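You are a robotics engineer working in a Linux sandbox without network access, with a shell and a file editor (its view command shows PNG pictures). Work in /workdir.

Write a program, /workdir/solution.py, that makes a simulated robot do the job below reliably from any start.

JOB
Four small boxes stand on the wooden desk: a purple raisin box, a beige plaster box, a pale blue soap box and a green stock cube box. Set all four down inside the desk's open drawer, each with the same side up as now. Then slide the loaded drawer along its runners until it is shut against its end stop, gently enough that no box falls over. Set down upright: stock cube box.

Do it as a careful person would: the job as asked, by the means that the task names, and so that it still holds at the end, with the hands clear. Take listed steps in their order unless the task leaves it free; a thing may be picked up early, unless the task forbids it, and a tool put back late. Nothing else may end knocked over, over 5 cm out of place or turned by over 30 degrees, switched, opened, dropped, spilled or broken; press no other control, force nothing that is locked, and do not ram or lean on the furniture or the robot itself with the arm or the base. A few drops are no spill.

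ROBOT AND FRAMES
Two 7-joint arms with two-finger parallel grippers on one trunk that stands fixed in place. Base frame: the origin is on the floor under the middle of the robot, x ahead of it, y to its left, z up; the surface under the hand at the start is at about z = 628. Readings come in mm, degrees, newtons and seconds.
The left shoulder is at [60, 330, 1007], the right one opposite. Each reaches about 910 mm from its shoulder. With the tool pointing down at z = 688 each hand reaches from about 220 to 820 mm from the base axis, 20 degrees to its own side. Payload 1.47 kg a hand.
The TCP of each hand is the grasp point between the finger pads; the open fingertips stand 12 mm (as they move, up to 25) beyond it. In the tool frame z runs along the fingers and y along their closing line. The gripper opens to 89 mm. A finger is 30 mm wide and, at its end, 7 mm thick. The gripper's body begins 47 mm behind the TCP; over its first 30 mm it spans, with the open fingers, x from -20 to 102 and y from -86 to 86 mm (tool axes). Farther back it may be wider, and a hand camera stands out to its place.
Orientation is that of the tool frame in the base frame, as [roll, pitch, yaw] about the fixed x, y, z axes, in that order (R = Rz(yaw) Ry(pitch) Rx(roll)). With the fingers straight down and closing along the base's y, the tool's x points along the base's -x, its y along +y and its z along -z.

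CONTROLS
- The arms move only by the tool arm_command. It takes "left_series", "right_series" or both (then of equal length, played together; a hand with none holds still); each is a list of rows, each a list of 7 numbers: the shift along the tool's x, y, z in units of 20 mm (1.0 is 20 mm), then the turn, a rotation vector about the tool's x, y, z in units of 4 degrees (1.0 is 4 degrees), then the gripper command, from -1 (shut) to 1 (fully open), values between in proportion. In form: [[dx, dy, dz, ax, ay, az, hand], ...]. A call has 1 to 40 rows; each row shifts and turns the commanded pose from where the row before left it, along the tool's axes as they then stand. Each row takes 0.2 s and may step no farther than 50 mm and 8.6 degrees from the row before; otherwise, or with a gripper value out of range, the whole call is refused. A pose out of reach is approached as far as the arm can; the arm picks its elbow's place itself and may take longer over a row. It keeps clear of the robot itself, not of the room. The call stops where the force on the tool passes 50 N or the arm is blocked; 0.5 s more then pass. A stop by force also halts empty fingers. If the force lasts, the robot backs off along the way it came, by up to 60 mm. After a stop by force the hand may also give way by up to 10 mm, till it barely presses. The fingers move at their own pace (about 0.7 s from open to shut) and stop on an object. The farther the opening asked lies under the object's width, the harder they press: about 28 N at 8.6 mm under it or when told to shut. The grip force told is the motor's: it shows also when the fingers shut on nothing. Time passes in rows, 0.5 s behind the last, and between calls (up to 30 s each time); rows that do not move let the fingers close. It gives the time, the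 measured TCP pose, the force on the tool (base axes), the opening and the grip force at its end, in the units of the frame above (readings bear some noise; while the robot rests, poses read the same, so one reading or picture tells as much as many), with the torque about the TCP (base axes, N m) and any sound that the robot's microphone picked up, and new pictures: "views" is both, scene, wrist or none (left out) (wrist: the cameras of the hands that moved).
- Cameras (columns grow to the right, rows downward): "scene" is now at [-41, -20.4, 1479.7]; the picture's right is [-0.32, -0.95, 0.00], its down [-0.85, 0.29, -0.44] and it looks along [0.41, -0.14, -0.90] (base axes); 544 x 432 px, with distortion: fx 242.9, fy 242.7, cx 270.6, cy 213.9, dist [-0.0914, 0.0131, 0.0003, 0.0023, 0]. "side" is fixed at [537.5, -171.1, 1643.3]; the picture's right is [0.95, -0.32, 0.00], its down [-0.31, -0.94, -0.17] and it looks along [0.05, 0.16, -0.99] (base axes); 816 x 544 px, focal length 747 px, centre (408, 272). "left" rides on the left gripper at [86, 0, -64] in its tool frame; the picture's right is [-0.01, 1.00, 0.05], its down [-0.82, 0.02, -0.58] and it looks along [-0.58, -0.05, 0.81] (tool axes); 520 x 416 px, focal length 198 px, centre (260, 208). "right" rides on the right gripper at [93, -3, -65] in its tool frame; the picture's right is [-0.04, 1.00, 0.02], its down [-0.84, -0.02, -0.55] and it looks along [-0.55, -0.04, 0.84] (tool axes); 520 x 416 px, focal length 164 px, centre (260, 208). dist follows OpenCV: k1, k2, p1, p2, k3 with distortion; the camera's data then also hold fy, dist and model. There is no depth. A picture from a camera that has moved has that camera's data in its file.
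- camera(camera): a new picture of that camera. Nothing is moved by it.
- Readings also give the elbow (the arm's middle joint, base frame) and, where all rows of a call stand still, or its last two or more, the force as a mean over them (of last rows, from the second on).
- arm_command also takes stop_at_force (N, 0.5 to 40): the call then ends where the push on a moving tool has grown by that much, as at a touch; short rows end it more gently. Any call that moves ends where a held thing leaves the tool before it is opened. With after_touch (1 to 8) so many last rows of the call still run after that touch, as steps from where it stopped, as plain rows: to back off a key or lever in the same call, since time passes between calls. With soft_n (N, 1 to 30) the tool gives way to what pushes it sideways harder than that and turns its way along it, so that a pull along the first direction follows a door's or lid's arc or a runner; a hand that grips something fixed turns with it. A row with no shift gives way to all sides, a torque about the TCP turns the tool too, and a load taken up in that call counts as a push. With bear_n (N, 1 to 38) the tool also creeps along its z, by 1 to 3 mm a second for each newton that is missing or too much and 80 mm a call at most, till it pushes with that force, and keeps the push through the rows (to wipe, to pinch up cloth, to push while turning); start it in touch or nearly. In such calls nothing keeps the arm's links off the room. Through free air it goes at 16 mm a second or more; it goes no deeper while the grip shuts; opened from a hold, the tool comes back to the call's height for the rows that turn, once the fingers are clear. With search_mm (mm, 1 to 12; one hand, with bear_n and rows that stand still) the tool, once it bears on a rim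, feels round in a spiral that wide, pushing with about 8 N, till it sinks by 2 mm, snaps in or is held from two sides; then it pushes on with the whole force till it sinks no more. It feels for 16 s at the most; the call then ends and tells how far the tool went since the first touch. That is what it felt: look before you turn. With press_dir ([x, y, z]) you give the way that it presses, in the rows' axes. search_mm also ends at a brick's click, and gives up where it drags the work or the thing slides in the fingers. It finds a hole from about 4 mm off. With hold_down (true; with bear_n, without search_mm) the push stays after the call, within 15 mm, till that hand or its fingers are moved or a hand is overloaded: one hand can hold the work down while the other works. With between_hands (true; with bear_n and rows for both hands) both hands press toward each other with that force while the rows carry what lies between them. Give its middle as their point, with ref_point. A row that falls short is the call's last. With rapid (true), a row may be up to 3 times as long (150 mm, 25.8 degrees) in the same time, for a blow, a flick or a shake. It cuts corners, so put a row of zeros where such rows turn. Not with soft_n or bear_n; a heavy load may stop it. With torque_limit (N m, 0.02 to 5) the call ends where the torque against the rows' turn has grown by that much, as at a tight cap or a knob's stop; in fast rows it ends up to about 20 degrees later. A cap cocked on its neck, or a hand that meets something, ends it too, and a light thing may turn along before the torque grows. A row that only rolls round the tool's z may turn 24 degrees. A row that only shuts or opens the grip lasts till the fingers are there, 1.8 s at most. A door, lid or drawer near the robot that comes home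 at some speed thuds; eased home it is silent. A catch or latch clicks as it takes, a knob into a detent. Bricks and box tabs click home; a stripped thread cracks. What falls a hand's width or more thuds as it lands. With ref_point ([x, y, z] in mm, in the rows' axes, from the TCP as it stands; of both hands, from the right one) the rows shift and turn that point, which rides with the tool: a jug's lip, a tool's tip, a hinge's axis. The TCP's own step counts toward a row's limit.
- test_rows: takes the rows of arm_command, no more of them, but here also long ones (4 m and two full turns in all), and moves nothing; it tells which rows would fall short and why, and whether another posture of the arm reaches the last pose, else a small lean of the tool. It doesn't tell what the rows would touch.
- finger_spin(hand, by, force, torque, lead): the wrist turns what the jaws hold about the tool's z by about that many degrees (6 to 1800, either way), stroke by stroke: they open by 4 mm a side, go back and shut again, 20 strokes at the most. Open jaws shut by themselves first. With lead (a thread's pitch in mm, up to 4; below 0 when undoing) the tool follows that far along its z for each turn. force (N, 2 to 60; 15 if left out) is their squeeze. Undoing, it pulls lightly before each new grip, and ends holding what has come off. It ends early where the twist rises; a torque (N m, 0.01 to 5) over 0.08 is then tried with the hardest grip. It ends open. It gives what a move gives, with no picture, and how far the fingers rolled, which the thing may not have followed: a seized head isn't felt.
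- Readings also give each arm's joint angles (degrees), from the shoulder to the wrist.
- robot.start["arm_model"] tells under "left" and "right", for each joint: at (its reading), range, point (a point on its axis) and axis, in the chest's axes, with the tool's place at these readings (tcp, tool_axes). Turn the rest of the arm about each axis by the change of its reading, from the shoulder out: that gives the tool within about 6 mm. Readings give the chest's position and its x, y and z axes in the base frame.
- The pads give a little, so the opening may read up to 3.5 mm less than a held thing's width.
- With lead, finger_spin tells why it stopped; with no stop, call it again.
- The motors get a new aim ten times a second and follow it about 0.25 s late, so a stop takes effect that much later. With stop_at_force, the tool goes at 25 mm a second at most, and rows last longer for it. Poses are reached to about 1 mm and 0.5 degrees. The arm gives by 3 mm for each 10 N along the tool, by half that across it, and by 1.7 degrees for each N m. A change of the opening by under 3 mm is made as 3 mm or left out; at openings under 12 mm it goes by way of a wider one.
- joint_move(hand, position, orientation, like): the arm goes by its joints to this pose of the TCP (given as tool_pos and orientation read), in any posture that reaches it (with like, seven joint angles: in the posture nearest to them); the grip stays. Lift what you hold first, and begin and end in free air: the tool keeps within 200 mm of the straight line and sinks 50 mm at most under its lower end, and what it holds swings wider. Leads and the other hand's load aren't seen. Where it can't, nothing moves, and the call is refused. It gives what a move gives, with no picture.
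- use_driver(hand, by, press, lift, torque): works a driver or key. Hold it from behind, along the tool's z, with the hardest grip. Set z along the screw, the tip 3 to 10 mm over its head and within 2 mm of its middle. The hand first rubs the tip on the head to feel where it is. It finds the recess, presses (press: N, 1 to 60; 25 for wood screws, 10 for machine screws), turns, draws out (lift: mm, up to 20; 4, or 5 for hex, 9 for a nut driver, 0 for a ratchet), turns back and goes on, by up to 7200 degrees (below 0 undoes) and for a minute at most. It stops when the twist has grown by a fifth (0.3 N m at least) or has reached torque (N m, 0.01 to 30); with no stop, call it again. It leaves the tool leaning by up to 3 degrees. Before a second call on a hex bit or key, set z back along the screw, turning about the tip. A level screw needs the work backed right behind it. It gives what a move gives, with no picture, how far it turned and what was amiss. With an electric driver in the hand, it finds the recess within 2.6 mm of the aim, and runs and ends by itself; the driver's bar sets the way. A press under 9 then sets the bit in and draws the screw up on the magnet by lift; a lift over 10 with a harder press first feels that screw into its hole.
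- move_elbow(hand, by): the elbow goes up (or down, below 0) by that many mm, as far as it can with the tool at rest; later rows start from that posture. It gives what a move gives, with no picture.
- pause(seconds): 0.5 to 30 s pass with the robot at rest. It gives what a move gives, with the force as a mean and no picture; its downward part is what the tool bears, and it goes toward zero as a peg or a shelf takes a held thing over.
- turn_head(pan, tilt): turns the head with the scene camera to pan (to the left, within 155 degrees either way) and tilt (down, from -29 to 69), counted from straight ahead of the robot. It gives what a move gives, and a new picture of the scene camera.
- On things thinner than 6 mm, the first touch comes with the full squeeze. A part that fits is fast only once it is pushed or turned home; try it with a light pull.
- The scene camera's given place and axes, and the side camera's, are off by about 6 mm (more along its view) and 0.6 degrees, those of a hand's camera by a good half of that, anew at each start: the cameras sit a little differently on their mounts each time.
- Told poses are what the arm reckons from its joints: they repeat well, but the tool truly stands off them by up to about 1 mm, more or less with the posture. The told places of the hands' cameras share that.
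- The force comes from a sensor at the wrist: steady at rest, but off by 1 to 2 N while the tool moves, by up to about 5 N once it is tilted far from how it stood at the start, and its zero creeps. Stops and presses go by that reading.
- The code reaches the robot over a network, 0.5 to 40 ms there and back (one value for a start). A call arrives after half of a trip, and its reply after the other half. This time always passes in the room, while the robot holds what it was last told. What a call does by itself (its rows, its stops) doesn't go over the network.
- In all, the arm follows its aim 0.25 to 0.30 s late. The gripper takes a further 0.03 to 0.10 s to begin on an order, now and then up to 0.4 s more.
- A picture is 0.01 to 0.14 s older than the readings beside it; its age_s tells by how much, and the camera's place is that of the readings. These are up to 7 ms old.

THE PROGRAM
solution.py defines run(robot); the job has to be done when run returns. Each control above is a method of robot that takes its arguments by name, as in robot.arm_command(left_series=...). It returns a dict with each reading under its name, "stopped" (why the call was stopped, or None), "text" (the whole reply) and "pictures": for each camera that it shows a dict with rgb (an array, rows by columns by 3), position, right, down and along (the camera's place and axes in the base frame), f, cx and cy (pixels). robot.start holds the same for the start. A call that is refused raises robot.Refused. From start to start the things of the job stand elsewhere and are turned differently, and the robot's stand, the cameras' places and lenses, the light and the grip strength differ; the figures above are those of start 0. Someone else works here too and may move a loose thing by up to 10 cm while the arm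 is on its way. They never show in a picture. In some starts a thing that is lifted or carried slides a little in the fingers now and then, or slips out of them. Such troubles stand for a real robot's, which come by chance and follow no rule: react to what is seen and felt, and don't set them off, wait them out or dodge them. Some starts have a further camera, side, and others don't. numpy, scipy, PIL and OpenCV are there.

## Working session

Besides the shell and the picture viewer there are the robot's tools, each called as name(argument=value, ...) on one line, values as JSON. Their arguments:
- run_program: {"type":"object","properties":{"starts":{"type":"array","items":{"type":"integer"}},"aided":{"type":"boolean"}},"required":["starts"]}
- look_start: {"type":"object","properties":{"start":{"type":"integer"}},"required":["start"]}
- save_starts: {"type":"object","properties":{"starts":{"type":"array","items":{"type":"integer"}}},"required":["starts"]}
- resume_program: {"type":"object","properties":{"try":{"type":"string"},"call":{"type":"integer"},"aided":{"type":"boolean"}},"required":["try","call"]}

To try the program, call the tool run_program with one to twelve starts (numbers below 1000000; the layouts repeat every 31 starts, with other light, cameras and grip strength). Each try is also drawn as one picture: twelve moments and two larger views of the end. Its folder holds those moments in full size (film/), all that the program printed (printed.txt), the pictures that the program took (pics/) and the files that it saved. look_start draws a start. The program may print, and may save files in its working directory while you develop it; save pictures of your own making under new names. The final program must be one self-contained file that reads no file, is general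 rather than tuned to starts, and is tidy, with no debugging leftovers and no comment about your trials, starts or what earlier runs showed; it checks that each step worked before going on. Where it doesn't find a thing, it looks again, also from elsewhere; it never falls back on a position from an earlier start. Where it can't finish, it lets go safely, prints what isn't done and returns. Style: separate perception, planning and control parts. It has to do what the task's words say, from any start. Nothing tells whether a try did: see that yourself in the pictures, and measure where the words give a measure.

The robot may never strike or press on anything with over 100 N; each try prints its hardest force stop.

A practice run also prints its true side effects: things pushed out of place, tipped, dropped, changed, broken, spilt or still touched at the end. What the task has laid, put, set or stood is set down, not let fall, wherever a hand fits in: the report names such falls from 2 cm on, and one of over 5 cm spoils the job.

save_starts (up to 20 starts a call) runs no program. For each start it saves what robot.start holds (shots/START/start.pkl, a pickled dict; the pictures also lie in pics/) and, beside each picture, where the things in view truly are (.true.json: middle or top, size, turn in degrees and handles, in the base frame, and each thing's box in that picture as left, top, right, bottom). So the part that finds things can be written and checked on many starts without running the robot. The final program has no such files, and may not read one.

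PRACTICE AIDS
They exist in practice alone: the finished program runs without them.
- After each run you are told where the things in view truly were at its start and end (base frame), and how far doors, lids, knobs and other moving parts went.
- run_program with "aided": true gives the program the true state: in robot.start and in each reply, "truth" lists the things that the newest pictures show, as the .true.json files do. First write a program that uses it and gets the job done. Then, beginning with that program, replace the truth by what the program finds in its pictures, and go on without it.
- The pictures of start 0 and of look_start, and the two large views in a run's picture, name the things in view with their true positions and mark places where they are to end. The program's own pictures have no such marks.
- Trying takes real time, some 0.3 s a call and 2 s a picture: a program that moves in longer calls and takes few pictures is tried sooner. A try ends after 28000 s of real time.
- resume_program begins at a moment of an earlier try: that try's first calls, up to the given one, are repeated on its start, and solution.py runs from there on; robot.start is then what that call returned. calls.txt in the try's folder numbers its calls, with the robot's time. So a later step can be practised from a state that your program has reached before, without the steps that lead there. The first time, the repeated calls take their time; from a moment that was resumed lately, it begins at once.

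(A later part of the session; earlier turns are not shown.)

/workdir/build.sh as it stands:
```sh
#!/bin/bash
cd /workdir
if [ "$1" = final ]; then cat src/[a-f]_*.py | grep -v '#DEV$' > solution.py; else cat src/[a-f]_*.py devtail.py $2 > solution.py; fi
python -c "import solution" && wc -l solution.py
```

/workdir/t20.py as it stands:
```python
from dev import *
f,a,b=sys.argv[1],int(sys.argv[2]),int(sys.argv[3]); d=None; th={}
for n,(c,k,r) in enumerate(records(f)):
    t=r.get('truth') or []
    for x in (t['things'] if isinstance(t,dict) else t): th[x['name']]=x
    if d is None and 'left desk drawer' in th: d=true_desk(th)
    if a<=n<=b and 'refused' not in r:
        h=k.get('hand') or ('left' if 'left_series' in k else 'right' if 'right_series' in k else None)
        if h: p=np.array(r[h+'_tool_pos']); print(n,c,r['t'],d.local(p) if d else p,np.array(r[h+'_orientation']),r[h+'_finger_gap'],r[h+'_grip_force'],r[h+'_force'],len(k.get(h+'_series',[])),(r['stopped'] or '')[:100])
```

```bash
cd /workdir && ./build.sh dev && sed -n 1,390p src/c_percept.py
```

```text
2513 solution.py


# ======================================================================================
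# Perception
# ======================================================================================

# A tone is log(red / green), log(green / blue) and the log of the brightness against the
# desk's. A printed or shaded surface shows the tones of streaks: from, to and spread.
TOP_TONE, FLOOR_TONE, GREY_TONE = (0.48, 0.68, 0.0), (0.28, 0.43, 0.25), (0.08, 0.06, 4.5)
PALETTE = {
    "veneer": [((0.40, 0.45, 0.20), (0.62, 1.10, -0.60), (0.04, 0.15, 0.24)),
               ((0.45, 0.50, 0.10), (0.28, 0.24, 0.50), (0.035, 0.07, 0.15))],
    "lining": [((0.23, 0.36, 0.45), (0.35, 0.56, -0.20), (0.025, 0.07, 0.22))],
    "dark": [((0.02, 0.02, -0.35), (0.15, 0.13, -1.60), (0.06, 0.07, 0.22))],
    "paper": [((0.00, 0.03, 0.85), (0.13, 0.30, 0.80), (0.05, 0.07, 0.22))],
    "blue": [((-0.11, -0.03, 0.80), (0.02, 0.04, 0.20), (0.05, 0.055, 0.20))],
    "purple": [((0.12, -0.08, 0.40), (0.48, -0.50, -0.40), (0.07, 0.10, 0.30))],
    "maroon": [((0.18, 0.13, 0.55), (0.78, 0.32, -0.35), (0.07, 0.08, 0.22))],
    "green": [((-0.04, 0.33, 0.55), (-0.12, 1.20, -0.10), (0.06, 0.09, 0.20)),
              ((0.02, 0.45, 0.10), (0.08, 1.00, -0.80), (0.07, 0.17, 0.22))]}
WOOD = ("veneer", "lining")
BOX_COLOURS = {"raisin box": ("purple",), "plaster box": ("paper", "maroon"),
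               "soap box": ("paper", "blue"), "stock cube box": ("green",)}


def streak_likelihood(tones, start, end, spread):
    start, end, spread = np.float32([start, end, spread])
    way, offset = (end - start) / spread, (tones - start) / spread
    along = offset @ way
    share = np.clip(along / (way @ way), 0, 1)
    square = norm(offset) ** 2 - 2 * share * along + share ** 2 * (way @ way)
    return (1 + square / 6) ** -4.5 / (spread.prod() * (2.35 + norm(way)))


def sample(image, pixels):
    """The image's values at a table of pixel places."""
    return cv2.remap(image, np.float32(pixels), None, cv2.INTER_LINEAR,
                     borderMode=cv2.BORDER_REPLICATE)


def camera_pose(picture):
    axes = np.c_[picture["right"], picture["down"], picture["along"]]
    return make_pose(picture["position"], Rotation.from_matrix(axes).as_matrix())


class Mount:
    """How far a camera sits off its told place: a shift and a turn, in its own axes."""

    def __init__(self, millimetres, degrees):
        self.spread = np.r_[millimetres * np.array([1, 1, 2]), np.full(3, degrees * DEG)]
        self.offset = np.eye(4)

    @property
    def measures(self):
        return np.r_[self.offset[:3, 3], rotation_vector(self.offset[:3, :3])]

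    @measures.setter
    def measures(self, values):
        self.offset = make_pose(values[:3], Rotation.from_rotvec(values[3:]).as_matrix())

    def expected(self):
        return np.zeros(6), self.spread


@dataclass(eq=False)
class Fingertips:
    """The ends of a hand's fingers. Their known place tells how its camera is mounted."""
    tool: np.ndarray
    gap: float
    measures: tuple = ()

    def expected(self):
        return (), ()

    def _pads(self, start, end):
        tip, side = fingertip(self.gap), self.gap / 2
        return [Block.spanning(self.tool, (-13.7, 15.2), (s * side, s * (side + 7.6)),
                               (tip - start, tip - end)) for s in (-1, 1)]

    def parts(self):
        return [(pad, None, 14) for pad in self._pads(2.2, 32)]

    def roots(self):
        """Where the pads join the rest of the fingers and have no outline."""
        return [root.grown(4) for root in self._pads(32, 32)]


class View:
    """One picture, with its camera and with the robot's own parts masked out."""

    STRIDE = 4

    def __init__(self, picture, mount, robot_balls, fingertips=None):
        self.mount, self.fingertips = mount, fingertips
        self.told = camera_pose(picture)
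        self.focal = np.array([picture["f"], picture.get("fy", picture["f"])])
        self.centre = np.array([picture["cx"], picture["cy"]]) - 0.5
        self.distortion = np.array(picture.get("dist", np.zeros(5)), float)
        self.rgb = cv2.GaussianBlur(np.asarray(picture["rgb"], np.float32), (0, 0), 0.6)
        self.rgb *= max(1.0, 190 / (np.percentile(self.rgb, 99) + 1))
        self.size = np.array(self.rgb.shape[1::-1])
        red, green, blue = np.moveaxis(np.log(self.rgb + 8), -1, 0)
        self.tones = np.dstack([red - green, green - blue, (red + green + blue) / 3])
        steps = np.clip((self.tones - (-0.5, -0.8, 2.2)) / (0.05, 0.08, 0.11), 0, 31).astype(int)
        self.bins = steps @ (32 * 32, 32, 1)
        self.rays = self._rays()
        self.unmasked = self._unmasked(robot_balls)
        self.shares = {}

    @property
    def pose(self):
        return self.told @ self.mount.offset

    @property
    def eye(self):
        return self.pose[:3, 3]

    def _rays(self):
        columns, rows = (np.arange(0, n, self.STRIDE) + self.STRIDE / 2 for n in self.size)
        flat = (np.stack(np.meshgrid(columns, rows), -1) - self.centre) / self.focal
        rays = cv2.undistortPoints(flat.reshape(-1, 1, 2), np.eye(3), self.distortion)[:, 0]
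        rays = np.c_[rays, np.ones(len(rays))].reshape(len(rows), len(columns), 3)
        return rays / norm(rays)[..., None]

    def _unmasked(self, balls):
        centres, radii = apply(inverse(self.pose), balls[:, :3]), balls[:, 3] + 3
        edge = np.sqrt(np.maximum(norm(centres) ** 2 - radii ** 2, 0))
        return ~(self.rays @ centres[edge > 0].T > edge[edge > 0]).any(-1)

    def local(self, points):
        return (points - self.eye) @ self.pose[:3, :3]

    def project(self, points):
        """Pixel places of points; those behind or far beside the camera land off the picture."""
        local = self.local(points)
        flat = local[..., :2] / np.maximum(local[..., 2:], 1e-3)
        if self.distortion.any():
            k1, k2, p1, p2, k3 = self.distortion
            x, y = np.moveaxis(np.clip(flat, -2, 2), -1, 0)
            r = x * x + y * y
            bend = np.stack([2 * p1 * x * y + p2 * (r + 2 * x * x),
                             2 * p2 * x * y + p1 * (r + 2 * y * y)], -1)
            scale = 1 + r * (k1 + r * (k2 + r * k3))
            flat = np.where(r[..., None] < 4, flat * scale[..., None] + bend, flat)
        return np.clip(flat, -50, 50) * self.focal + self.centre

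    def open_at(self, pixels):
        inside = ((pixels > 2) & (pixels < self.size - 3)).all(-1)
        cells = (np.clip(pixels, 0, self.size - 1) / self.STRIDE).astype(int)
        return inside & self.unmasked[cells[..., 1], cells[..., 0]]

    def shows(self, points, past=()):
        """Which points are in the picture, hidden neither by the robot nor by the given blocks."""
        shown = self.open_at(self.project(points))
        for block in past:
            shown &= ~block.hides(self.eye, points)
        return shown

    def tint(self):
        """The colour of the light, taken from what is nearly grey."""
        smooth = cv2.blur(self.tones, (5, 5))[::3, ::3]
        grey = smooth[(np.abs(smooth - GREY_TONE) < (0.17, 0.22, 0.9)).all(-1)]
        return (np.median(np.vstack([grey, GREY_TONE]), 0) - GREY_TONE) * (1, 1, 0)

    def brownness(self, least=0.21, most=1.0):
        """From 1 for browns with a redness in this range to -1 for all other tones."""
        red, yellow, light = np.moveaxis(self.tones - np.float32(self.tint()), -1, 0)
        margins = [(red - least) / 0.05, (most - red) / 0.08, (yellow - 0.24) / 0.07,
                   (light - 3.5) / 0.2]
        return np.clip(np.minimum.reduce(margins), -1, 1)

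    def sort_colours(self, desk):
        """Applies the palette, with the wood's shade and the exposure taken from the desk."""
        top = desk.to_base(lattice((10, 420), (-30, desk.left_end - 10), 0, 12))
        near = min(desk.face + 30, -12)
        floor = desk.to_base(lattice((near, 0), desk.inside[1], desk.floor + 1, 12))
        brown, casts = self.brownness(), []
        for points, tone, past in ((top, TOP_TONE, []), (floor, FLOOR_TONE, desk.screens())):
            pixels = self.project(points)
            wood = self.shows(points, past) & (sample(brown, pixels) > -0.5)
            casts.append(sample(self.tones, pixels)[wood] - tone)
        casts = np.vstack(casts + [np.tile((0, 0, 4.4), (5, 1))])
        of_wood = np.median(casts, 0) * (1, 0.5, 1)
        of_light, odds = 0.9 * self.tint() + of_wood * Z, {}
        for name, streaks in PALETTE.items():
            tones = self.tones - np.float32(of_wood if name in WOOD else of_light)
            odds[name] = np.mean([streak_likelihood(tones, *streak) for streak in streaks], 0)
        total = sum(odds.values()) + 0.1
        self.shares = {name: np.float32(part / total) for name, part in odds.items()}

    def share(self, names):
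        """For each pixel, the chance that it shows one of the named surfaces."""
        return sum(self.shares[name] for name in names)

    def _silhouette(self, block):
        outline = cv2.convexHull(np.int32(self.project(block.at(CORNERS)).round()))
        return cv2.fillConvexPoly(np.zeros(self.size[::-1], np.uint8), outline, 1) > 0

    def figure(self, block, of_robot):
        """For each pixel, the chance that it shows the block, by the tones in it and around it."""
        tells = of_robot | (cv2.resize(np.uint8(self.unmasked), tuple(self.size)) > 0)
        within = tells & self._silhouette(block.grown(-1))
        around = tells & self._silhouette(block.grown(14)) & ~self._silhouette(block.grown(1))
        counts = [np.bincount(self.bins[part], minlength=32 ** 3) / (part.sum() + 1)
                  for part in (within, around)]
        inner, outer = (ndimage.gaussian_filter(c.reshape(32, 32, 32), 0.8) + 2e-5 for c in counts)
        return np.float32(inner / (inner + outer)).ravel()[self.bins]

    def drop_image(self):
        """Frees the pixels; what was traced in them needs only the camera."""
        self.rgb = self.tones = self.bins = self.shares = None


def overlay(views, images, points):
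    """What each view's image holds at a table of points; NaN where it does not show them."""
    return np.array([np.where(view.shows(points), sample(image, view.project(points)), np.nan)
                     for view, image in zip(views, images)])


def consensus(layers):
    """Agreement of overlaid evidence, in which a no weighs more than a yes."""
    known = ~np.isnan(layers)
    weights = known * np.where(layers < 0, 2.5, 1.0)
    return (weights * np.nan_to_num(layers)).sum(0) / np.maximum(weights.sum(0), 1)


# ---- Fitting models to edges ----

@dataclass
class Trace:
    """Where points of a thing's outline were found in one view."""
    view: View
    thing: object
    index: np.ndarray       # into the thing's edge points
    pixels: np.ndarray
    normals: np.ndarray
    sureness: np.ndarray    # from 0, where no edge showed, to 1
    spread: np.ndarray      # in pixels

    def errors(self, points):
        away = self.view.project(points) - self.pixels
        return (away * self.normals).sum(1) / self.spread

    def agrees(self, tolerance=1.2):
        errors = self.errors(edge_points(self.thing)[self.index])
        return (self.sureness > 0.3) & (np.abs(errors) < tolerance)


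def edge_points(thing):
    return np.vstack([block.edges(count)[:, 0] for block, _, count in thing.parts()])


def trace_outline(view, thing, reach, screens, backdrops):
    """Looks for a thing's outline within `reach` mm of where the model has it.

    Points are left out where a screen hides them or a backdrop of like colour lies behind them.
    """
    found, first = [], 0
    for block, colours, count in thing.parts():
        edges = block.edges(count)
        points, sight = edges[:, 0], edges[:, 0] - view.eye
        facing = np.einsum("nfi,ni->nf", edges[:, 2:], sight) < 0
        depth = view.local(points)[:, 2]
        usable = (facing[:, 0] != facing[:, 1]) & (depth > 40)
        apart = norm(view.project(points + edges[:, 1]) - view.project(points))
        usable &= (np.arange(len(edges)) // len(EDGES) + 1) % np.ceil(2.0 / (apart + 1e-6)) == 0
        own = thing is view.fingertips
        usable &= own | view.shows(points)
        for screen in screens:
            usable &= ~screen.hides(view.eye, points - 4 * sight / norm(sight)[:, None])
        for backdrop in backdrops:
            usable &= ~backdrop.hides(view.eye, points + 0.6 * sight)
        index = np.flatnonzero(usable)
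        if len(index):
            figure = view.share(colours) if colours else view.figure(block, own)
            pixels, normals, sureness, spread = find_edges(view, edges[index], figure, reach)
            sureness *= own | view.open_at(pixels + 2 * normals)
            found.append((index + first, pixels, normals, sureness, spread))
        first += len(edges)
    return [Trace(view, thing, *map(np.concatenate, zip(*found)))] if found else []


def trace_scene(views, desk, boxes, reach):
    traces = []
    for view in views:
        screens = [screen.grown(-1) for screen in desk.screens()] + desk.keep_out()
        traces += trace_outline(view, desk, reach, screens, desk.flanks() + boxes)
        if tips := view.fingertips:
            traces += trace_outline(view, tips, min(reach, 6), tips.roots(), [])
        for box in boxes:
            screens = [screen.grown(4) for screen in desk.screens()] if desk.holds(box) else []
            others = [b.grown(3) for b in boxes if b is not box]
            traces += trace_outline(view, box, reach, screens + [box.grown(-1)], others)
    return traces


def find_edges(view, edges, figure, reach):
    """Across each edge point, the sharpest step from the figure to its ground."""
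    points = edges[:, 0]
    pixels = view.project(points)
    along = view.project(points + 0.1 * edges[:, 1]) - pixels
    along /= norm(along)[:, None] + 1e-9
    normals = along @ [[0, 1], [-1, 0]]
    outward = view.project(points + edges[:, 2] + edges[:, 3]) - pixels
    normals *= np.sign((normals * outward).sum(1))[:, None]
    scale = view.focal[0] / view.local(points)[:, 2]
    limit = np.clip(reach * scale, 2.5, 25)
    steps = np.arange(-limit.max() - 4, limit.max() + 4, 0.4)
    lines = pixels[:, None] + steps[:, None] * normals[:, None]
    band = [lines + side * along[:, None] for side in (-1.5, 0, 1.5)]
    inside, rgb = (np.mean([sample(image, line) for line in band], 0)
                   for image in (figure, view.rgb))
    contrast = ndimage.correlate1d(inside, np.r_[np.ones(10), 0, -np.ones(10)] / 10, axis=1)
    sharpness = norm(np.gradient(rgb, axis=1)) + 1.5
    merit = np.maximum(contrast, 0) ** 1.5 * sharpness * (np.abs(steps) < limit[:, None])
    best = np.arange(len(points)), merit.argmax(1)
    sureness = np.clip((contrast[best] - 0.15) / 0.4, 0, 1)
    return lines[best], normals, sureness, np.hypot(1.0, scale)


def adjust(traces, desk, tolerance):
    """Moves the things and the cameras' mounts so that the outlines fall on their traces."""
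    things = list(dict.fromkeys([desk] + [trace.thing for trace in traces]))
    unknowns = things + list(dict.fromkeys(trace.view.mount for trace in traces))
    ends = np.cumsum([len(unknown.measures) for unknown in unknowns])
    columns = dict(zip(unknowns, np.split(np.arange(ends[-1]), ends[:-1])))
    for _ in range(3):
        values = np.concatenate([unknown.measures for unknown in unknowns])
        expected, spread = np.hstack([unknown.expected() for unknown in unknowns])
        rows, errors = [np.diag(1 / spread)], [(values - expected) / spread]
        for box in (thing for thing in things if isinstance(thing, Box) and not thing.askew):
            resting = np.zeros((1, len(values)))    # its foot less the height of what it stands on
            resting[0, [columns[box][2], 2, 5]] = 4, -4, -4 * desk.holds(box)
            rows.append(resting)
            errors.append(resting @ values)
        shapes = {thing: edge_motions(thing) for thing in things}
        for trace in traces:
            points, motions = (part[trace.index] for part in shapes[trace.thing])
            error = trace.errors(points)
            pull = np.stack([trace.errors(points + 0.1 * a) - error for a in (X, Y, Z)], 1) / 0.1
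            twist = np.cross(points - trace.view.eye, pull)
            axes = trace.view.pose[:3, :3]
            row = np.zeros((len(points), len(values)))
            row[:, columns[trace.thing]] = np.einsum("ni,nik->nk", pull, motions)
            row[:, columns[trace.view.mount]] = -np.c_[pull @ axes, twist @ axes]
            weight = trace.sureness / (1 + (error / tolerance) ** 2)
            rows.append(row * weight[:, None])
            errors.append(error * weight)
        rows, errors = np.vstack(rows), np.concatenate(errors)
        values = values - np.linalg.solve(rows.T @ rows, rows.T @ errors)
        for unknown in unknowns:
            unknown.measures = values[columns[unknown]]


def edge_motions(thing):
    """A thing's edge points, and how they move with each of its measures."""
    points, probe = edge_points(thing), replace(thing)
    motions = np.zeros(points.shape + (len(thing.measures),))
    for i, step in enumerate(1e-3 * np.eye(len(thing.measures))):
        probe.measures = thing.measures + step
        motions[..., i] = (edge_points(probe) - points) / 1e-3
    return points, motions


def support(traces, thing, tolerance=1.2):
    """The share of a thing's outline that showed where the model has it, and of how many points."""
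    agrees = [a for trace in traces if trace.thing is thing for a in trace.agrees(tolerance)]
    return sum(agrees) / max(len(agrees), 1), len(agrees)


# ---- Finding the desk ----

def guess_desks(views):
    """Rough places for the desk, each with a score up to 1, from its outline seen from above."""
    cell = 10.0
    plane = lattice((-500, 1500), (-1300, 1300), Desk.USUAL_HEIGHT, cell)
    top, lining, drawer = (
        np.float32(consensus(overlay(views, [v.brownness(*red) for v in views], plane - drop * Z)))
        for drop, red in ((0, (0.33, 1)), (45, (0.21, 0.48)), (45, (0.21, 1))))
    offsets = lattice((-600, 600), (-600, 600), 0, cell)
    end, half = Desk.left_end, Desk.front_half
    patches = [(top, 2.0, (10, 480), (20, end - 5)), (top, 1.0, (10, 480), (end - 60, end - 5)),
               (top, 1.0, (0, 40), (-450, end - 5)), (top, -2.0, (-80, 480), (end + 5, end + 80)),
               (lining, 2.0, (-150, -10), (25 - half, half - 25)),
               (drawer, 1.0, (-170, 0), (5 - half, half - 5)),
               (drawer, -0.7, (-400, -310), (-half, half)),
               (drawer, -0.7, (-260, -10), (half + 5, half + 70)),
               (drawer, -1.0, (-260, -10), (-half - 70, -half - 5))]
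    yaws, scores = np.arange(0, 360, 3) * DEG, []
    for axes in turn(Z, yaws)[:, :3, :3]:
```

```bash
cd /workdir && sed -n 390,760p src/c_percept.py
```

```text
    for axes in turn(Z, yaws)[:, :3, :3]:
        x, y, _ = np.moveaxis(offsets @ axes, -1, 0)
        score = 0
        for layer in (top, lining, drawer):
            masks = [(weight, (x > xs[0]) & (x < xs[1]) & (y > ys[0]) & (y < ys[1]))
                     for which, weight, xs, ys in patches if which is layer]
            kernel = sum(weight * mask / mask.sum() for weight, mask in masks)
            score = score + cv2.filter2D(layer, -1, kernel, borderType=cv2.BORDER_CONSTANT)
        within_reach = (plane @ axes[:, 0] > 100) & (norm(plane[..., :2]) < 1100)
        scores.append(score * within_reach / sum(abs(patch[1]) for patch in patches))
    scores = np.array(scores)
    for _ in range(4):
        k, *spot = np.unravel_index(scores.argmax(), scores.shape)
        origin = plane[tuple(spot)]
        yield Desk(level_pose(*origin, yaws[k]), 190.0), scores.max()
        scores[(np.cos(yaws - yaws[k]) > 0.9)[:, None, None] & (norm(plane - origin) < 120)] = 0


def find_opening(views, desk):
    """How far the drawer stands out, roughly: where most of its outline shows."""
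    def merit(opening):
        traces = trace_scene(views, replace(desk, opening=opening), [], 10)
        return sum((trace.sureness - 0.5).sum() for trace in traces)

    return max(np.arange(0, 380, 12.0), key=merit)


def find_clutter(views, desk, boxes):
    """Blocks for the tall things, which stand where no view shows the desk's top or a box."""
    cell, height, margin = 2.0, 200.0, 4.0
    table = lattice((0, 480), (-200, desk.left_end - 4), 0, cell)
    points = desk.to_base(table)
    glossy = WOOD + ("maroon",)     # where the top mirrors the light, it turns pink
    wood = overlay(views, [view.share(glossy) for view in views], points)
    for layer, view in zip(wood, views):
        layer[~view.shows(points, [box.grown(3) for box in boxes])] = np.nan
    bare = (wood >= 0.5).any(0)
    covered = (wood < 0.5).any(0) & ~bare
    trust = np.clip((table[..., 1] + 110) / 50, 0.03, 1)    # the far side is seen at a slant only
    blocks = []
    while (depth := ndimage.distance_transform_edt(np.pad(covered, 1))[1:-1, 1:-1]).max() > 8:
        seed = np.unravel_index(depth.argmax(), depth.shape)
        yaw, ranges = best_rectangle(trust * (1.0 * covered - bare - 0.05), seed)
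        xs, ys = cell * ranges + (-margin, margin)
        frame = desk.frame @ level_pose(*table[seed], yaw)
        blocks.append(Block.spanning(frame, xs, ys, (0, height)))
        covered &= blocks[-1].distance(points + Z) > 0
    return blocks


def best_rectangle(evidence, seed):
    """The turn and the ranges, in cells from the seed, of the rectangle with most evidence."""
    reach, fits = 120, []
    offsets = lattice((-reach, reach), (-reach, reach), 0, 1)
    evidence = np.pad(evidence, 1, constant_values=-0.05)
    for yaw in np.arange(90) * DEG:
        turned = sample(evidence.T, offsets @ turn(Z, yaw)[:2, :3].T + seed + 1)
        ranges = reach + np.array([(-5, 5), (-5, 5)])
        for axis in (0, 1, 0, 1):
            running = np.moveaxis(turned, axis, 0)[:, slice(*ranges[1 - axis])].sum(1).cumsum()
            ranges[axis] = running[:reach].argmin() + 1, running[reach:].argmax() + reach + 1
        fits.append((np.ptp(running[ranges[1] - 1]), yaw, ranges - reach - 0.5))
    return max(fits)[1:]


# ---- Finding the boxes ----

LEVELS = "top", "drawer"
STANDS = [0, 1, 2], [0, 2, 1], [1, 2, 0]    # flat, on edge, on end: the order of the sides


class BoxSearch:
    """Searches views for boxes on the desk's top or in the drawer, beside the known ones."""

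    def __init__(self, views, desk, in_drawer, known):
        self.views, self.desk, self.known = views, desk, known
        self.random = np.random.default_rng(0)
        self.level = desk.floor if in_drawer else 0.0
        self.area = desk.inside if in_drawer else ((0, 480), (-170, desk.left_end))
        self.ground = WOOD if in_drawer else ("veneer",)
        self.weights = [self._weights(view, in_drawer) for view in views]

    def _weights(self, view, in_drawer):
        """How much each pixel tells: nothing where the robot, the desk or a box is in the way."""
        desk, eye = self.desk, self.desk.local(view.eye)
        rays = view.rays @ (desk.frame[:3, :3].T @ view.pose[:3, :3]).T
        height = desk.wall_top if in_drawer else 25.0
        hits = eye + rays * (height - eye[2]) / np.minimum(rays[..., 2:], -1e-3)
        low, high = np.array(self.area).T
        outside = np.maximum(low - hits[..., :2], hits[..., :2] - high)
        if in_drawer:
            tells = (hits[..., 0] > low[0]) & (outside[..., 1] < 0)
            for screen in desk.top(), desk.front():
                tells &= ~screen.hides(view.eye, desk.to_base(hits))
        else:
            tells = outside.max(-1) < 50
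        for box in self.known:
            tells &= ~box.hides(view.eye, desk.to_base(eye + 2000 * rays))
        return cv2.resize(np.float32(tells & view.unmasked), tuple(view.size))

    def candidates(self, name, stands, askew):
        """Likely poses of a box: the area that each explains, and the box."""
        bright = [colour for colour in PALETTE if colour not in (*self.ground, "dark")]
        images = [weights * (0.7 * view.share(BOX_COLOURS[name]) + 0.6 * view.share(bright)
                             - 0.5 * view.share(self.ground) - 0.3)
                  for view, weights in zip(self.views, self.weights)]
        spots = self.desk.to_base(lattice(*self.area, self.level, 5))
        heat = np.nansum(overlay(self.views, images, spots + 20 * Z), 0)
        heat = cv2.GaussianBlur(heat, (0, 0), 2.2)
        warm = heat > max(0.1, 0.3 * heat.max())
        sums, seen = ([image.cumsum(1) for image in group] for group in (images, self.weights))
        sizes, found = np.sort(BOX_SIZES[name])[::-1] / 2, []
        for seed in spots[warm][spread_out(spots[warm], np.argsort(-heat[warm]), 6)]:
            fits = [self._climb(sums, seed, Box(np.eye(4), sizes[stand], name, askew=askew))
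                    for stand in stands]
            area, box = max(fits, key=lambda fit: fit[0])
            shown = self._total(seen, box.at(CORNERS)[None], seed)[0]
            if area > max(0.15 * shown, 500):
                found.append((area, box))
        return found

    def _climb(self, sums, seed, box):
        """Sets the box where its outline takes in most evidence, near the seed."""
        best = level_pose(*seed + box.half[2] * Z, np.arange(12) * 15 * DEG)
        freedom = np.array([(1, 1, box.askew), 1.3 * DEG * np.array([box.askew, box.askew, 1])])
        for spread in (24, 20, 15) * box.askew + (11, 7, 4, 2.5, 1.2):
            poses = np.tile(best, (70 if box.askew else 13, 1, 1))
            noise = self.random.normal(size=(len(poses), 2, 3)) * spread * freedom
            noise[:len(best)] = 0
            poses[:, :3, 3] += noise[:, 0]
            poses[:, :3, :3] = Rotation.from_rotvec(noise[:, 1]).as_matrix() @ poses[:, :3, :3]
            corners = apply(poses, CORNERS * box.half)
            sunk = np.maximum(seed[2] - corners[..., 2].min(1), 0)
            poses[:, 2, 3] += sunk
            totals = self._total(sums, corners + sunk[:, None, None] * Z, seed)
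            best = poses[np.argsort(-totals)[:6]]
        box.pose = best[0]
        return totals.max(), box.recast(max(ROLLS, key=lambda roll: box.pose[2] @ roll[2]))

    def _total(self, sums, corners, seed):
        """The evidence within the outlines of cuboids, over all views, in square mm."""
        total = np.zeros(len(corners))
        for view, running in zip(self.views, sums):
            depth = view.local(seed)[2]
            if depth > 60:
                total += outline_sums(running, view.project(corners)) * (depth / view.focal[0]) ** 2
        return total


def outline_sums(running, corners):
    """An image's sum within each cuboid's outline, from its running sums along the rows."""
    height, width = running.shape
    top, bottom = (np.clip(end(corners[..., 1], 1), 0, height - 1) for end in (np.min, np.max))
    rows = top[:, None] + (bottom - top)[:, None] * (np.arange(16) + 0.5) / 16
    start, way = corners[:, EDGES[:, 0], None], np.diff(corners[:, EDGES], axis=2)
    share = (rows[:, None] - start[..., 1]) / (way[..., 1] + 1e-9)
    crossed, columns = np.abs(share - 0.5) <= 0.5, start[..., 0] + share * way[..., 0]
    left, right = (sample(running, np.dstack([np.clip(ends - 0.5, 0, width - 1), rows])) for ends in
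                   (np.where(crossed, columns, width).min(1), np.where(crossed, columns, 0).max(1)))
    return (right - left).mean(1) * (bottom - top)


def find_boxes(views, desk, names, known=(), levels=LEVELS, stands=STANDS, askew=False):
    """Those of the named boxes that the views show, no two of them in one place."""
    searches = [BoxSearch(views, desk, level == "drawer", known) for level in levels]
    options = [sum((search.candidates(name, stands, askew) for search in searches), [(0, None)])
               for name in names]

    @functools.cache
    def overlap(one, two):
        return one.distance(two.at(lattice((-1, 1), (-1, 1), -0.3, 0.25).reshape(-1, 3))).min() < -5

    def worth(choice):
        boxes = [box for _, box in choice if box]
        pairs = [*itertools.combinations(boxes, 2),
                 *itertools.product(boxes, () if askew else known)]
        return -1 if any(overlap(*pair) for pair in pairs) else sum(area for area, _ in choice)

    return [box for _, box in max(itertools.product(*options), key=worth) if box]


def face_prints(views, box, screens):
    """For each face of a box: how sharply the best view shows it, and its pattern."""
    face, prints = lattice((-0.8, 0.8), (-0.8, 0.8), 1, 0.04), []
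    for axis, side in itertools.product(range(3), (-1, 1)):
        points = box.at(np.roll(face * (1, 1, side), axis + 1, -1))
        best = 0.0, np.zeros(face.shape[:2])
        for view in views:
            sight = view.eye - points.mean((0, 1))
            facing = side * box.pose[:3, axis] @ sight / norm(sight)
            sharpness = (facing - 0.2) * min(view.focal[0] / norm(sight), 1)
            if sharpness > best[0] and view.shows(points, screens).mean() > 0.85:
                light = sample(view.tones[..., 2], view.project(points))
                cells = 25 / np.roll(box.half, -axis - 1)[:2]   # to the mm
                fine, broad = (ndimage.gaussian_filter(light, blur * cells) for blur in (1.5, 14))
                best = sharpness, (fine - broad) / np.hypot((fine - broad).std(), 0.02)
        prints.append(best)
    return prints


def likeness(prints, others):
    """How well the patterns agree face by face, each weighted by the poorer of its two sights."""
    return sum(min(a, b) * ((one * two).mean() - 0.45)
               for (a, one), (b, two) in zip(prints, others))


class Scene:
    """What is known of the desk, the boxes and the things around them."""

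    def __init__(self):
        self.desk, self.clutter = None, []
        self.boxes, self.doubtful, self.traces = {}, [], []
        self.prints, self.meant = {}, {}
        self.set_down = set()   # the boxes that were last let go on a surface, and did not fall

    def waiting(self):
        """The boxes that still have to be picked up."""
        return [box for box in self.boxes.values() if box not in self.stored()]

    def lies_right(self, box):
        return self.desk.holds(box) and not box.rolls_needed and not box.askew

    def stored(self):
        return [box for box in self.boxes.values()
                if box.name in self.set_down and self.lies_right(box)]

    def neighbours(self, box):
        return [b for b in self.boxes.values() if b is not box]

    def missing(self):
        return [name for name in BOX_SIZES if name not in self.boxes]

    def lost(self, box):
        del self.boxes[box.name]

    def taken(self, box):
        self.lost(box)
        self.set_down.discard(box.name)

    def placed(self, box):
        self.boxes[box.name], self.meant[box.name] = box, box.up[2]
        self.set_down.add(box.name)

    def _fit(self, views, desk, boxes, reaches):
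        """Fits the desk and the boxes to new views and to the earlier traces."""
        for reach in reaches:
            fresh = trace_scene(views, desk, boxes, reach)
            adjust(self.traces + fresh, desk, max(1.0, reach / 5))
        return fresh

    def locate_desk(self, views):
        """Finds the desk in views from afar, and gives a score; above 1.6 there is no doubt."""
        best = 0.0
        for desk, score in guess_desks(views):
            if score + 1.5 < best:
                break
            for view in views:
                view.sort_colours(desk)
            desk.opening = max(find_opening(views, desk), 100)
            share, count = support(self._fit(views, desk, [], (45, 30, 18, 10, 6)), desk)
            score += share * min(count / 200, 1) + len(find_boxes(views, desk, BOX_SIZES)) / 8
            say('desk', round(score, 2), round(share, 2), count, desk.measures[:5])  #DEV
            if score > best:
                best, self.desk, self.clutter = score, desk, desk.unexplored()
            for view in views:
                view.mount.offset = np.eye(4)
        return best

    def survey(self, views, least_share):
        """Finds the clutter, and the boxes that show this share of their outline, in some views."""
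        desk = self.desk
        for view in views:
            view.sort_colours(desk)
        if not self.traces:
            desk.opening = find_opening(views, desk)
            self._fit(views, desk, [], (30, 18, 10, 6))
        known = list(self.boxes.values())
        traces = trace_scene(views, desk, known, 4)
        stayed = [box for box in known for share, count in [support(traces, box, 2.5)]
                  if share > 0.62 or count < 12]
        fits = self._search(views, stayed)
        found = [box for share, box in fits if share > least_share]
        self.doubtful = [box for _, box in fits if box not in found]
        self.boxes = {box.name: box for box in stayed + found}
        self.traces += self._fit(views, desk, stayed + found, (4, 3))
        self.clutter = find_clutter(views, desk, stayed + found)
        for box in found:
            self._recognise(views, box)

    def _search(self, views, known):
        """The best fits for the other boxes, each with the share of its outline that shows.

        Where the likeliest pose fits badly, each way to stand is tried, and then leaning.
        """
        best = {name: (0.3, None) for name in BOX_SIZES if all(b.name != name for b in known)}
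        one_by_one = [([level], [stand], False) for level in LEVELS for stand in STANDS]
        for *ways, askew in [(LEVELS, STANDS, False), *one_by_one, (LEVELS, STANDS, True)]:
            enough, reaches = (0.7, (12, 10, 8, 6, 4, 3)) if askew else (0.8, (8, 5, 3))
            sure = known + [box for share, box in best.values() if share > enough]
            names = [name for name, (share, _) in best.items() if share <= enough
                     and (name in self.prints or not askew)]
            found = find_boxes(views, self.desk, names, sure, *ways, askew) if names else []
            traces = self._fit(views, self.desk, sure + found, reaches) if found else []
            for box in found:
                share = support(traces, box)[0] - self._oddness(box)
                say('found', box.name, askew, round(share, 2), support(traces, box)[1], self.desk.local(box.middle), 2 * box.half, round(np.degrees(np.arccos(min(box.pose[2, 2], 1)))))  #DEV
                if share > best[box.name][0]:
                    best[box.name] = share, box
        return [(share, box) for share, box in best.values() if box]

    def _oddness(self, box):
        """What is held against a fit for leaning, for an odd size, or for standing on nothing."""
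        off_size = np.abs(box.half - box.expected()[0][6:]) - 0.05 * box.half - 0.7
        afloat = min(surface.distance(box.at(-Z)[0]) for surface in self.desk.supports()) > 5
        return 0.1 * off_size.clip(0).sum() + (0.08 if box.askew else afloat)

    def _recognise(self, views, box):
        """Learns a box's print at first sight; later the print tells which side was up."""
        screens = self.neighbours(box) + self.desk.screens()
        if box.name not in self.prints:
            self.prints[box.name] = box, face_prints(views, box, screens)
            self.set_down.add(box.name)
            return
        first, prints = self.prints[box.name]
        meant = self.meant.get(box.name, 1.0)
        bias = 0.3 if box.name in self.set_down else 0.04

        def merit(roll):
            unturned = abs(roll[2, 2] - meant) < 0.5
            return likeness(prints, face_prints(views, box.recast(roll), screens)) + bias * unturned

        rolls = [roll for roll in ROLLS
                 if (np.argsort(box.recast(roll).half) == np.argsort(first.half)).all()]
        box.up = max(rolls, key=merit)[2, :3]
        say('side', box.name, box.up, [(r[2, :3].astype(int).tolist(), round(merit(r), 2)) for r in rolls])  #DEV

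    def confirms(self, view, box, least_share):
        """Whether a close view shows the box where it is thought to be. If so, it is taken in."""
        view.sort_colours(self.desk)
        twin, others = replace(box), self.neighbours(box)
        for reach in (9, 5, 3):
            fresh = [trace for trace in trace_scene([view], self.desk, others + [twin], reach)
                     if trace.thing is twin]
            adjust(self.traces + fresh, self.desk, max(1.0, reach / 5))
        share, count = support(fresh, twin, 1.8)
        moved = norm(twin.at(CORNERS) - box.at(CORNERS)).max()
        say('confirm', box.name, round(share, 2), count, round(moved, 1))  #DEV
        if count >= 12 and (share < least_share or moved > 7):
            return False
        self.traces += [replace(trace, thing=box) for trace in fresh]
        adjust(self.traces, self.desk, 1.0)
        first, prints = self.prints[box.name]
        if first is box:
            closer = face_prints([view], box, others)
            prints[:] = [max(pair, key=lambda face: face[0]) for pair in zip(prints, closer)]
        return True

    def drawer_moved(self, opening):
        """The drawer takes its boxes along, and what was traced before no longer holds."""
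        move = shift(*(self.desk.opening - opening) * self.desk.frame[:3, 0])
        for box in self.stored():
            box.pose = move @ box.pose
        self.desk.opening, self.traces = opening, []

    def measure_opening(self, view):
        view.sort_colours(self.desk)
        self.drawer_moved(find_opening([view], self.desk))
```

```bash
cd /workdir && sed -n '/181 #104/,$p' runs/011_start149/say.txt | cut -c1-150; python t20.py 011_start149 108 120; python t20.py 011_start139 44 52; python t20.py 011_start139 68 73
```

```text
[181 #104] confirm plaster box 1.0 74 1.1
[181 #104]   err pla 0.9/0
[181 #104] plan soap box left cost 5.2 tilt 22 gap 89 
[190 #109] confirm soap box 1.0 68 1.3
[190 #109]   err soa 0.4/-0
[196 #114] confirm soap box 1.0 68 0.9
[196 #114]   err soa 0.5/-0
[200 #116] grip 58.4 56.9 19.0 [ 0.5  0.  -0.1]
[204 #118] STOP arm_command stopped in row 13 (left hand): the held thing left the tool; the commanded pose is now the measured one
[204 #118] TROUBLE the soap box slipped out of the fingers
[228 #139] found soap box False 0.97 380 [-72.8  -5.7 -93.6] [88.5 56.4 30. ] 0
[228 #139] side soap box [ 0.  0. -1.] [([0, 0, -1], -0.06), ([0, 0, -1], -0.13), ([0, 0, 1], -0.25), ([0, 0, 1], -0.2)]
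[228 #139]   err rai 1.4/-1 sto 1.1/-0 pla 0.7/0 soa 193.9/-2
[228 #139] regrasp
[228 #139] plan soap box left cost 4.2 tilt 11 gap 88 rolls
[237 #142] confirm soap box 1.0 78 1.0
[237 #142]   err soa 193.8/-2
[245 #147] confirm soap box 0.89 80 1.8
[245 #147]   err soa 193.7/-2
[248 #149] grip 58.4 56.4 19.2 [-0.3 -0.3  0. ]
[260 #152]   held [ 0.3 -3.9 -0.3] 90
[265 #154] set 0.5 [ 0.1  0.3 -0.1] 58.4
[270 #159] confirm soap box 0.97 74 8.5
[270 #159]   err soa 3.4/7 TILT90
[270 #159] TROUBLE the soap box does not show where it was expected
[276 #162] off [-8. -0.  8.  0.  1. -0. -1.] True
[288 #172] off [ 4. -0. -5. -0.  1.  0. -1.] True
[293 #175] off [-6.  0.  7. -0. -1.  0.  0.] True
[298 #180] found soap box False 0.87 359 [ 71.  201.7  43.9] [56.  30.2 87.6] 0
[298 #180] side soap box [0. 1. 0.] [([0, 1, 0], 0.32), ([0, 1, 0], 0.27), ([0, -1, 0], 0.02), ([0, -1, 0], 0.01)]
[298 #180]   err rai 1.0/-1 sto 0.8/-0 pla 0.5/0 soa 0.5/-0 TILT90
[298 #180] plan soap box left cost 0.7 tilt 69 gap 88 rolls
[305 #184] confirm soap box 0.63 62 1.3
[305 #184]   err soa 0.5/-0 TILT90
[305 #184] TROUBLE the soap box does not show where it was expected
[324 #200] off [-11.  -0.  11.   0.  -0.  -0.   0.] True
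[329 #205] found soap box False 0.87 361 [ 70.8 201.8  43.9] [55.8 30.1 87.7] 0
[329 #205] side soap box [0. 1. 0.] [([0, 1, 0], 0.34), ([0, 1, 0], 0.23), ([0, -1, 0], 0.01), ([0, -1, 0], 0.02)]
[329 #205]   err rai 1.0/-0 sto 0.9/-0 pla 0.6/0 soa 0.4/0 TILT90
[329 #205] plan soap box left cost 0.7 tilt 69 gap 88 rolls
[336 #209] confirm soap box 0.63 62 1.4
[336 #209]   err soa 0.5/-0 TILT90
[346 #214] confirm soap box 0.7 47 2.1
[346 #214]   err soa 0.5/-0 TILT90
[350 #216] grip 56.0 55.9 16.7 [0. 0. 0.]
[361 #220]   held [19.7  2.7  0.2] 0
[367 #222] set -0.1 [0.8 0.  0.1] 56.0
[373 #227] confirm soap box 0.39 71 0.8
[373 #227]   err soa 18.7/-90
[373 #227] TROUBLE the soap box does not show where it was expected
[378 #230] off [ 8. -0. -8.  0. -1. -0.  1.] True
[404 #250] found soap box False 0.95 429 [-111.4  -60.7  -93. ] [88.1 56.1 29.5] 0
[404 #250] side soap box [0. 0. 1.] [([0, 0, -1], -0.12), ([0, 0, -1], -0.19), ([0, 0, 1], 0.56), ([0, 0, 1], -0.09)]
[404 #250]   err rai 0.8/-0 sto 0.7/-0 pla 0.6/0 soa 1.1/0
[420 #254] stroke left 0.0 2.5 [  0.7   0.   -0.7  -9.8 198.2 -85.9]
[435 #258] pushed 15.7 9.1
[441 #259] end 4.8 0.4 True False
[446 #260] end 4.9 0.8 True False
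[452 #265] opening seen 12.0 True
[456 #267] off [ 6. -0. -6.  0.  1. -0. -0.] False
110 arm_command 191.3 [ 40.8  -5.3 103.7] [171.5 -20.7  99.5] 88.8 0.0 [-0.1, 0.0, 0.1] 2 
111 arm_command 192.1 [ 42.2  -5.4 102.8] [171.5 -20.7  99.5] 88.8 0.0 [-0.1, 0.0, 0.2] 1 
112 arm_command 195.5 [41.5 -4.7 34.9] [171.5 -20.7  99.5] 88.8 0.2 [-0.1, 0.0, 0.1] 14 
115 arm_command 198.5 [41.3 -4.6 35. ] [171.6 -21.2  99.4] 60.8 0.0 [0.1, 0.0, -0.1] 2 
116 arm_command 199.7 [41.2 -4.6 35.1] [171.6 -21.2  99.4] 58.4 19.0 [0.5, 0.0, -0.1] 2 
117 arm_command 201.2 [42.  -4.8 65.7] [171.5 -21.1  99.4] 58.4 18.8 [0.2, 0.0, -1.2] 4 
118 arm_command 204.0 [-46.2   6.6  65.2] [177.2 -21.5  87.5] 50.8 0.1 [-0.3, -0.3, -0.3] 20 stopped in row 13 (left hand): the held thing left the tool; the commanded pose is now the measured 
119 arm_command 205.4 [-46.1   6.5  65.2] [177.2 -21.6  87.6] 88.8 0.1 [-0.2, 0.1, 0.0] 2 
120 joint_move 207.0 [ 20.8 104.9 241.6] [170.2 -24.  138.6] 88.8 0.0 [0.0, 0.2, 0.0] 0 
44 arm_command 73.8 [255.5  59.4  23.1] [179.8   0.  108.8] 88.9 0.1 [0.1, -0.5, 0.0] 14 
47 arm_command 76.3 [255.5  59.4  23.2] [179.8   0.  108.8] 70.8 0.0 [0.1, -0.5, 0.1] 2 
48 arm_command 78.0 [255.6  59.4  22.6] [179.7   0.  108.8] 64.5 2.7 [0.0, -0.3, 0.4] 2 stopped in row 2 (left hand): the held thing left the tool; the commanded pose is now the measured o
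49 arm_command 79.2 [255.6  59.4  22.6] [179.7   0.  108.8] 71.3 0.1 [0.0, -0.3, 0.2] 2 
50 arm_command 80.4 [255.6  59.4  22.9] [179.7   0.  108.8] 64.0 7.6 [0.1, -0.2, 0.4] 2 
51 arm_command 82.1 [255.6  59.1  71.8] [179.7   0.  108.8] 64.0 7.4 [0.2, -0.1, 0.3] 5 
52 arm_command 86.9 [12.4 67.2 71.7] [-179.7    0.   136.3] 64.0 7.5 [0.0, -0.1, -0.2] 21 
70 arm_command 113.8 [ 88.7 227.5  26.7] [180.    0.  149.1] 46.9 0.0 [0.2, -0.3, 0.2] 2 
71 arm_command 115.0 [ 88.7 227.5  26.8] [-179.9    0.   149.1] 41.6 10.4 [0.2, -0.2, 0.2] 2 
72 arm_command 116.7 [ 88.5 227.   76.7] [179.8   0.1 149.1] 37.6 0.0 [0.1, -0.4, 0.1] 5 stopped in row 5 (left hand): the held thing left the tool; the commanded pose is now the measured o
73 arm_command 118.1 [ 88.2 227.   76.2] [179.9   0.1 149.1] 88.9 0.0 [0.0, 0.0, 0.2] 2 
```

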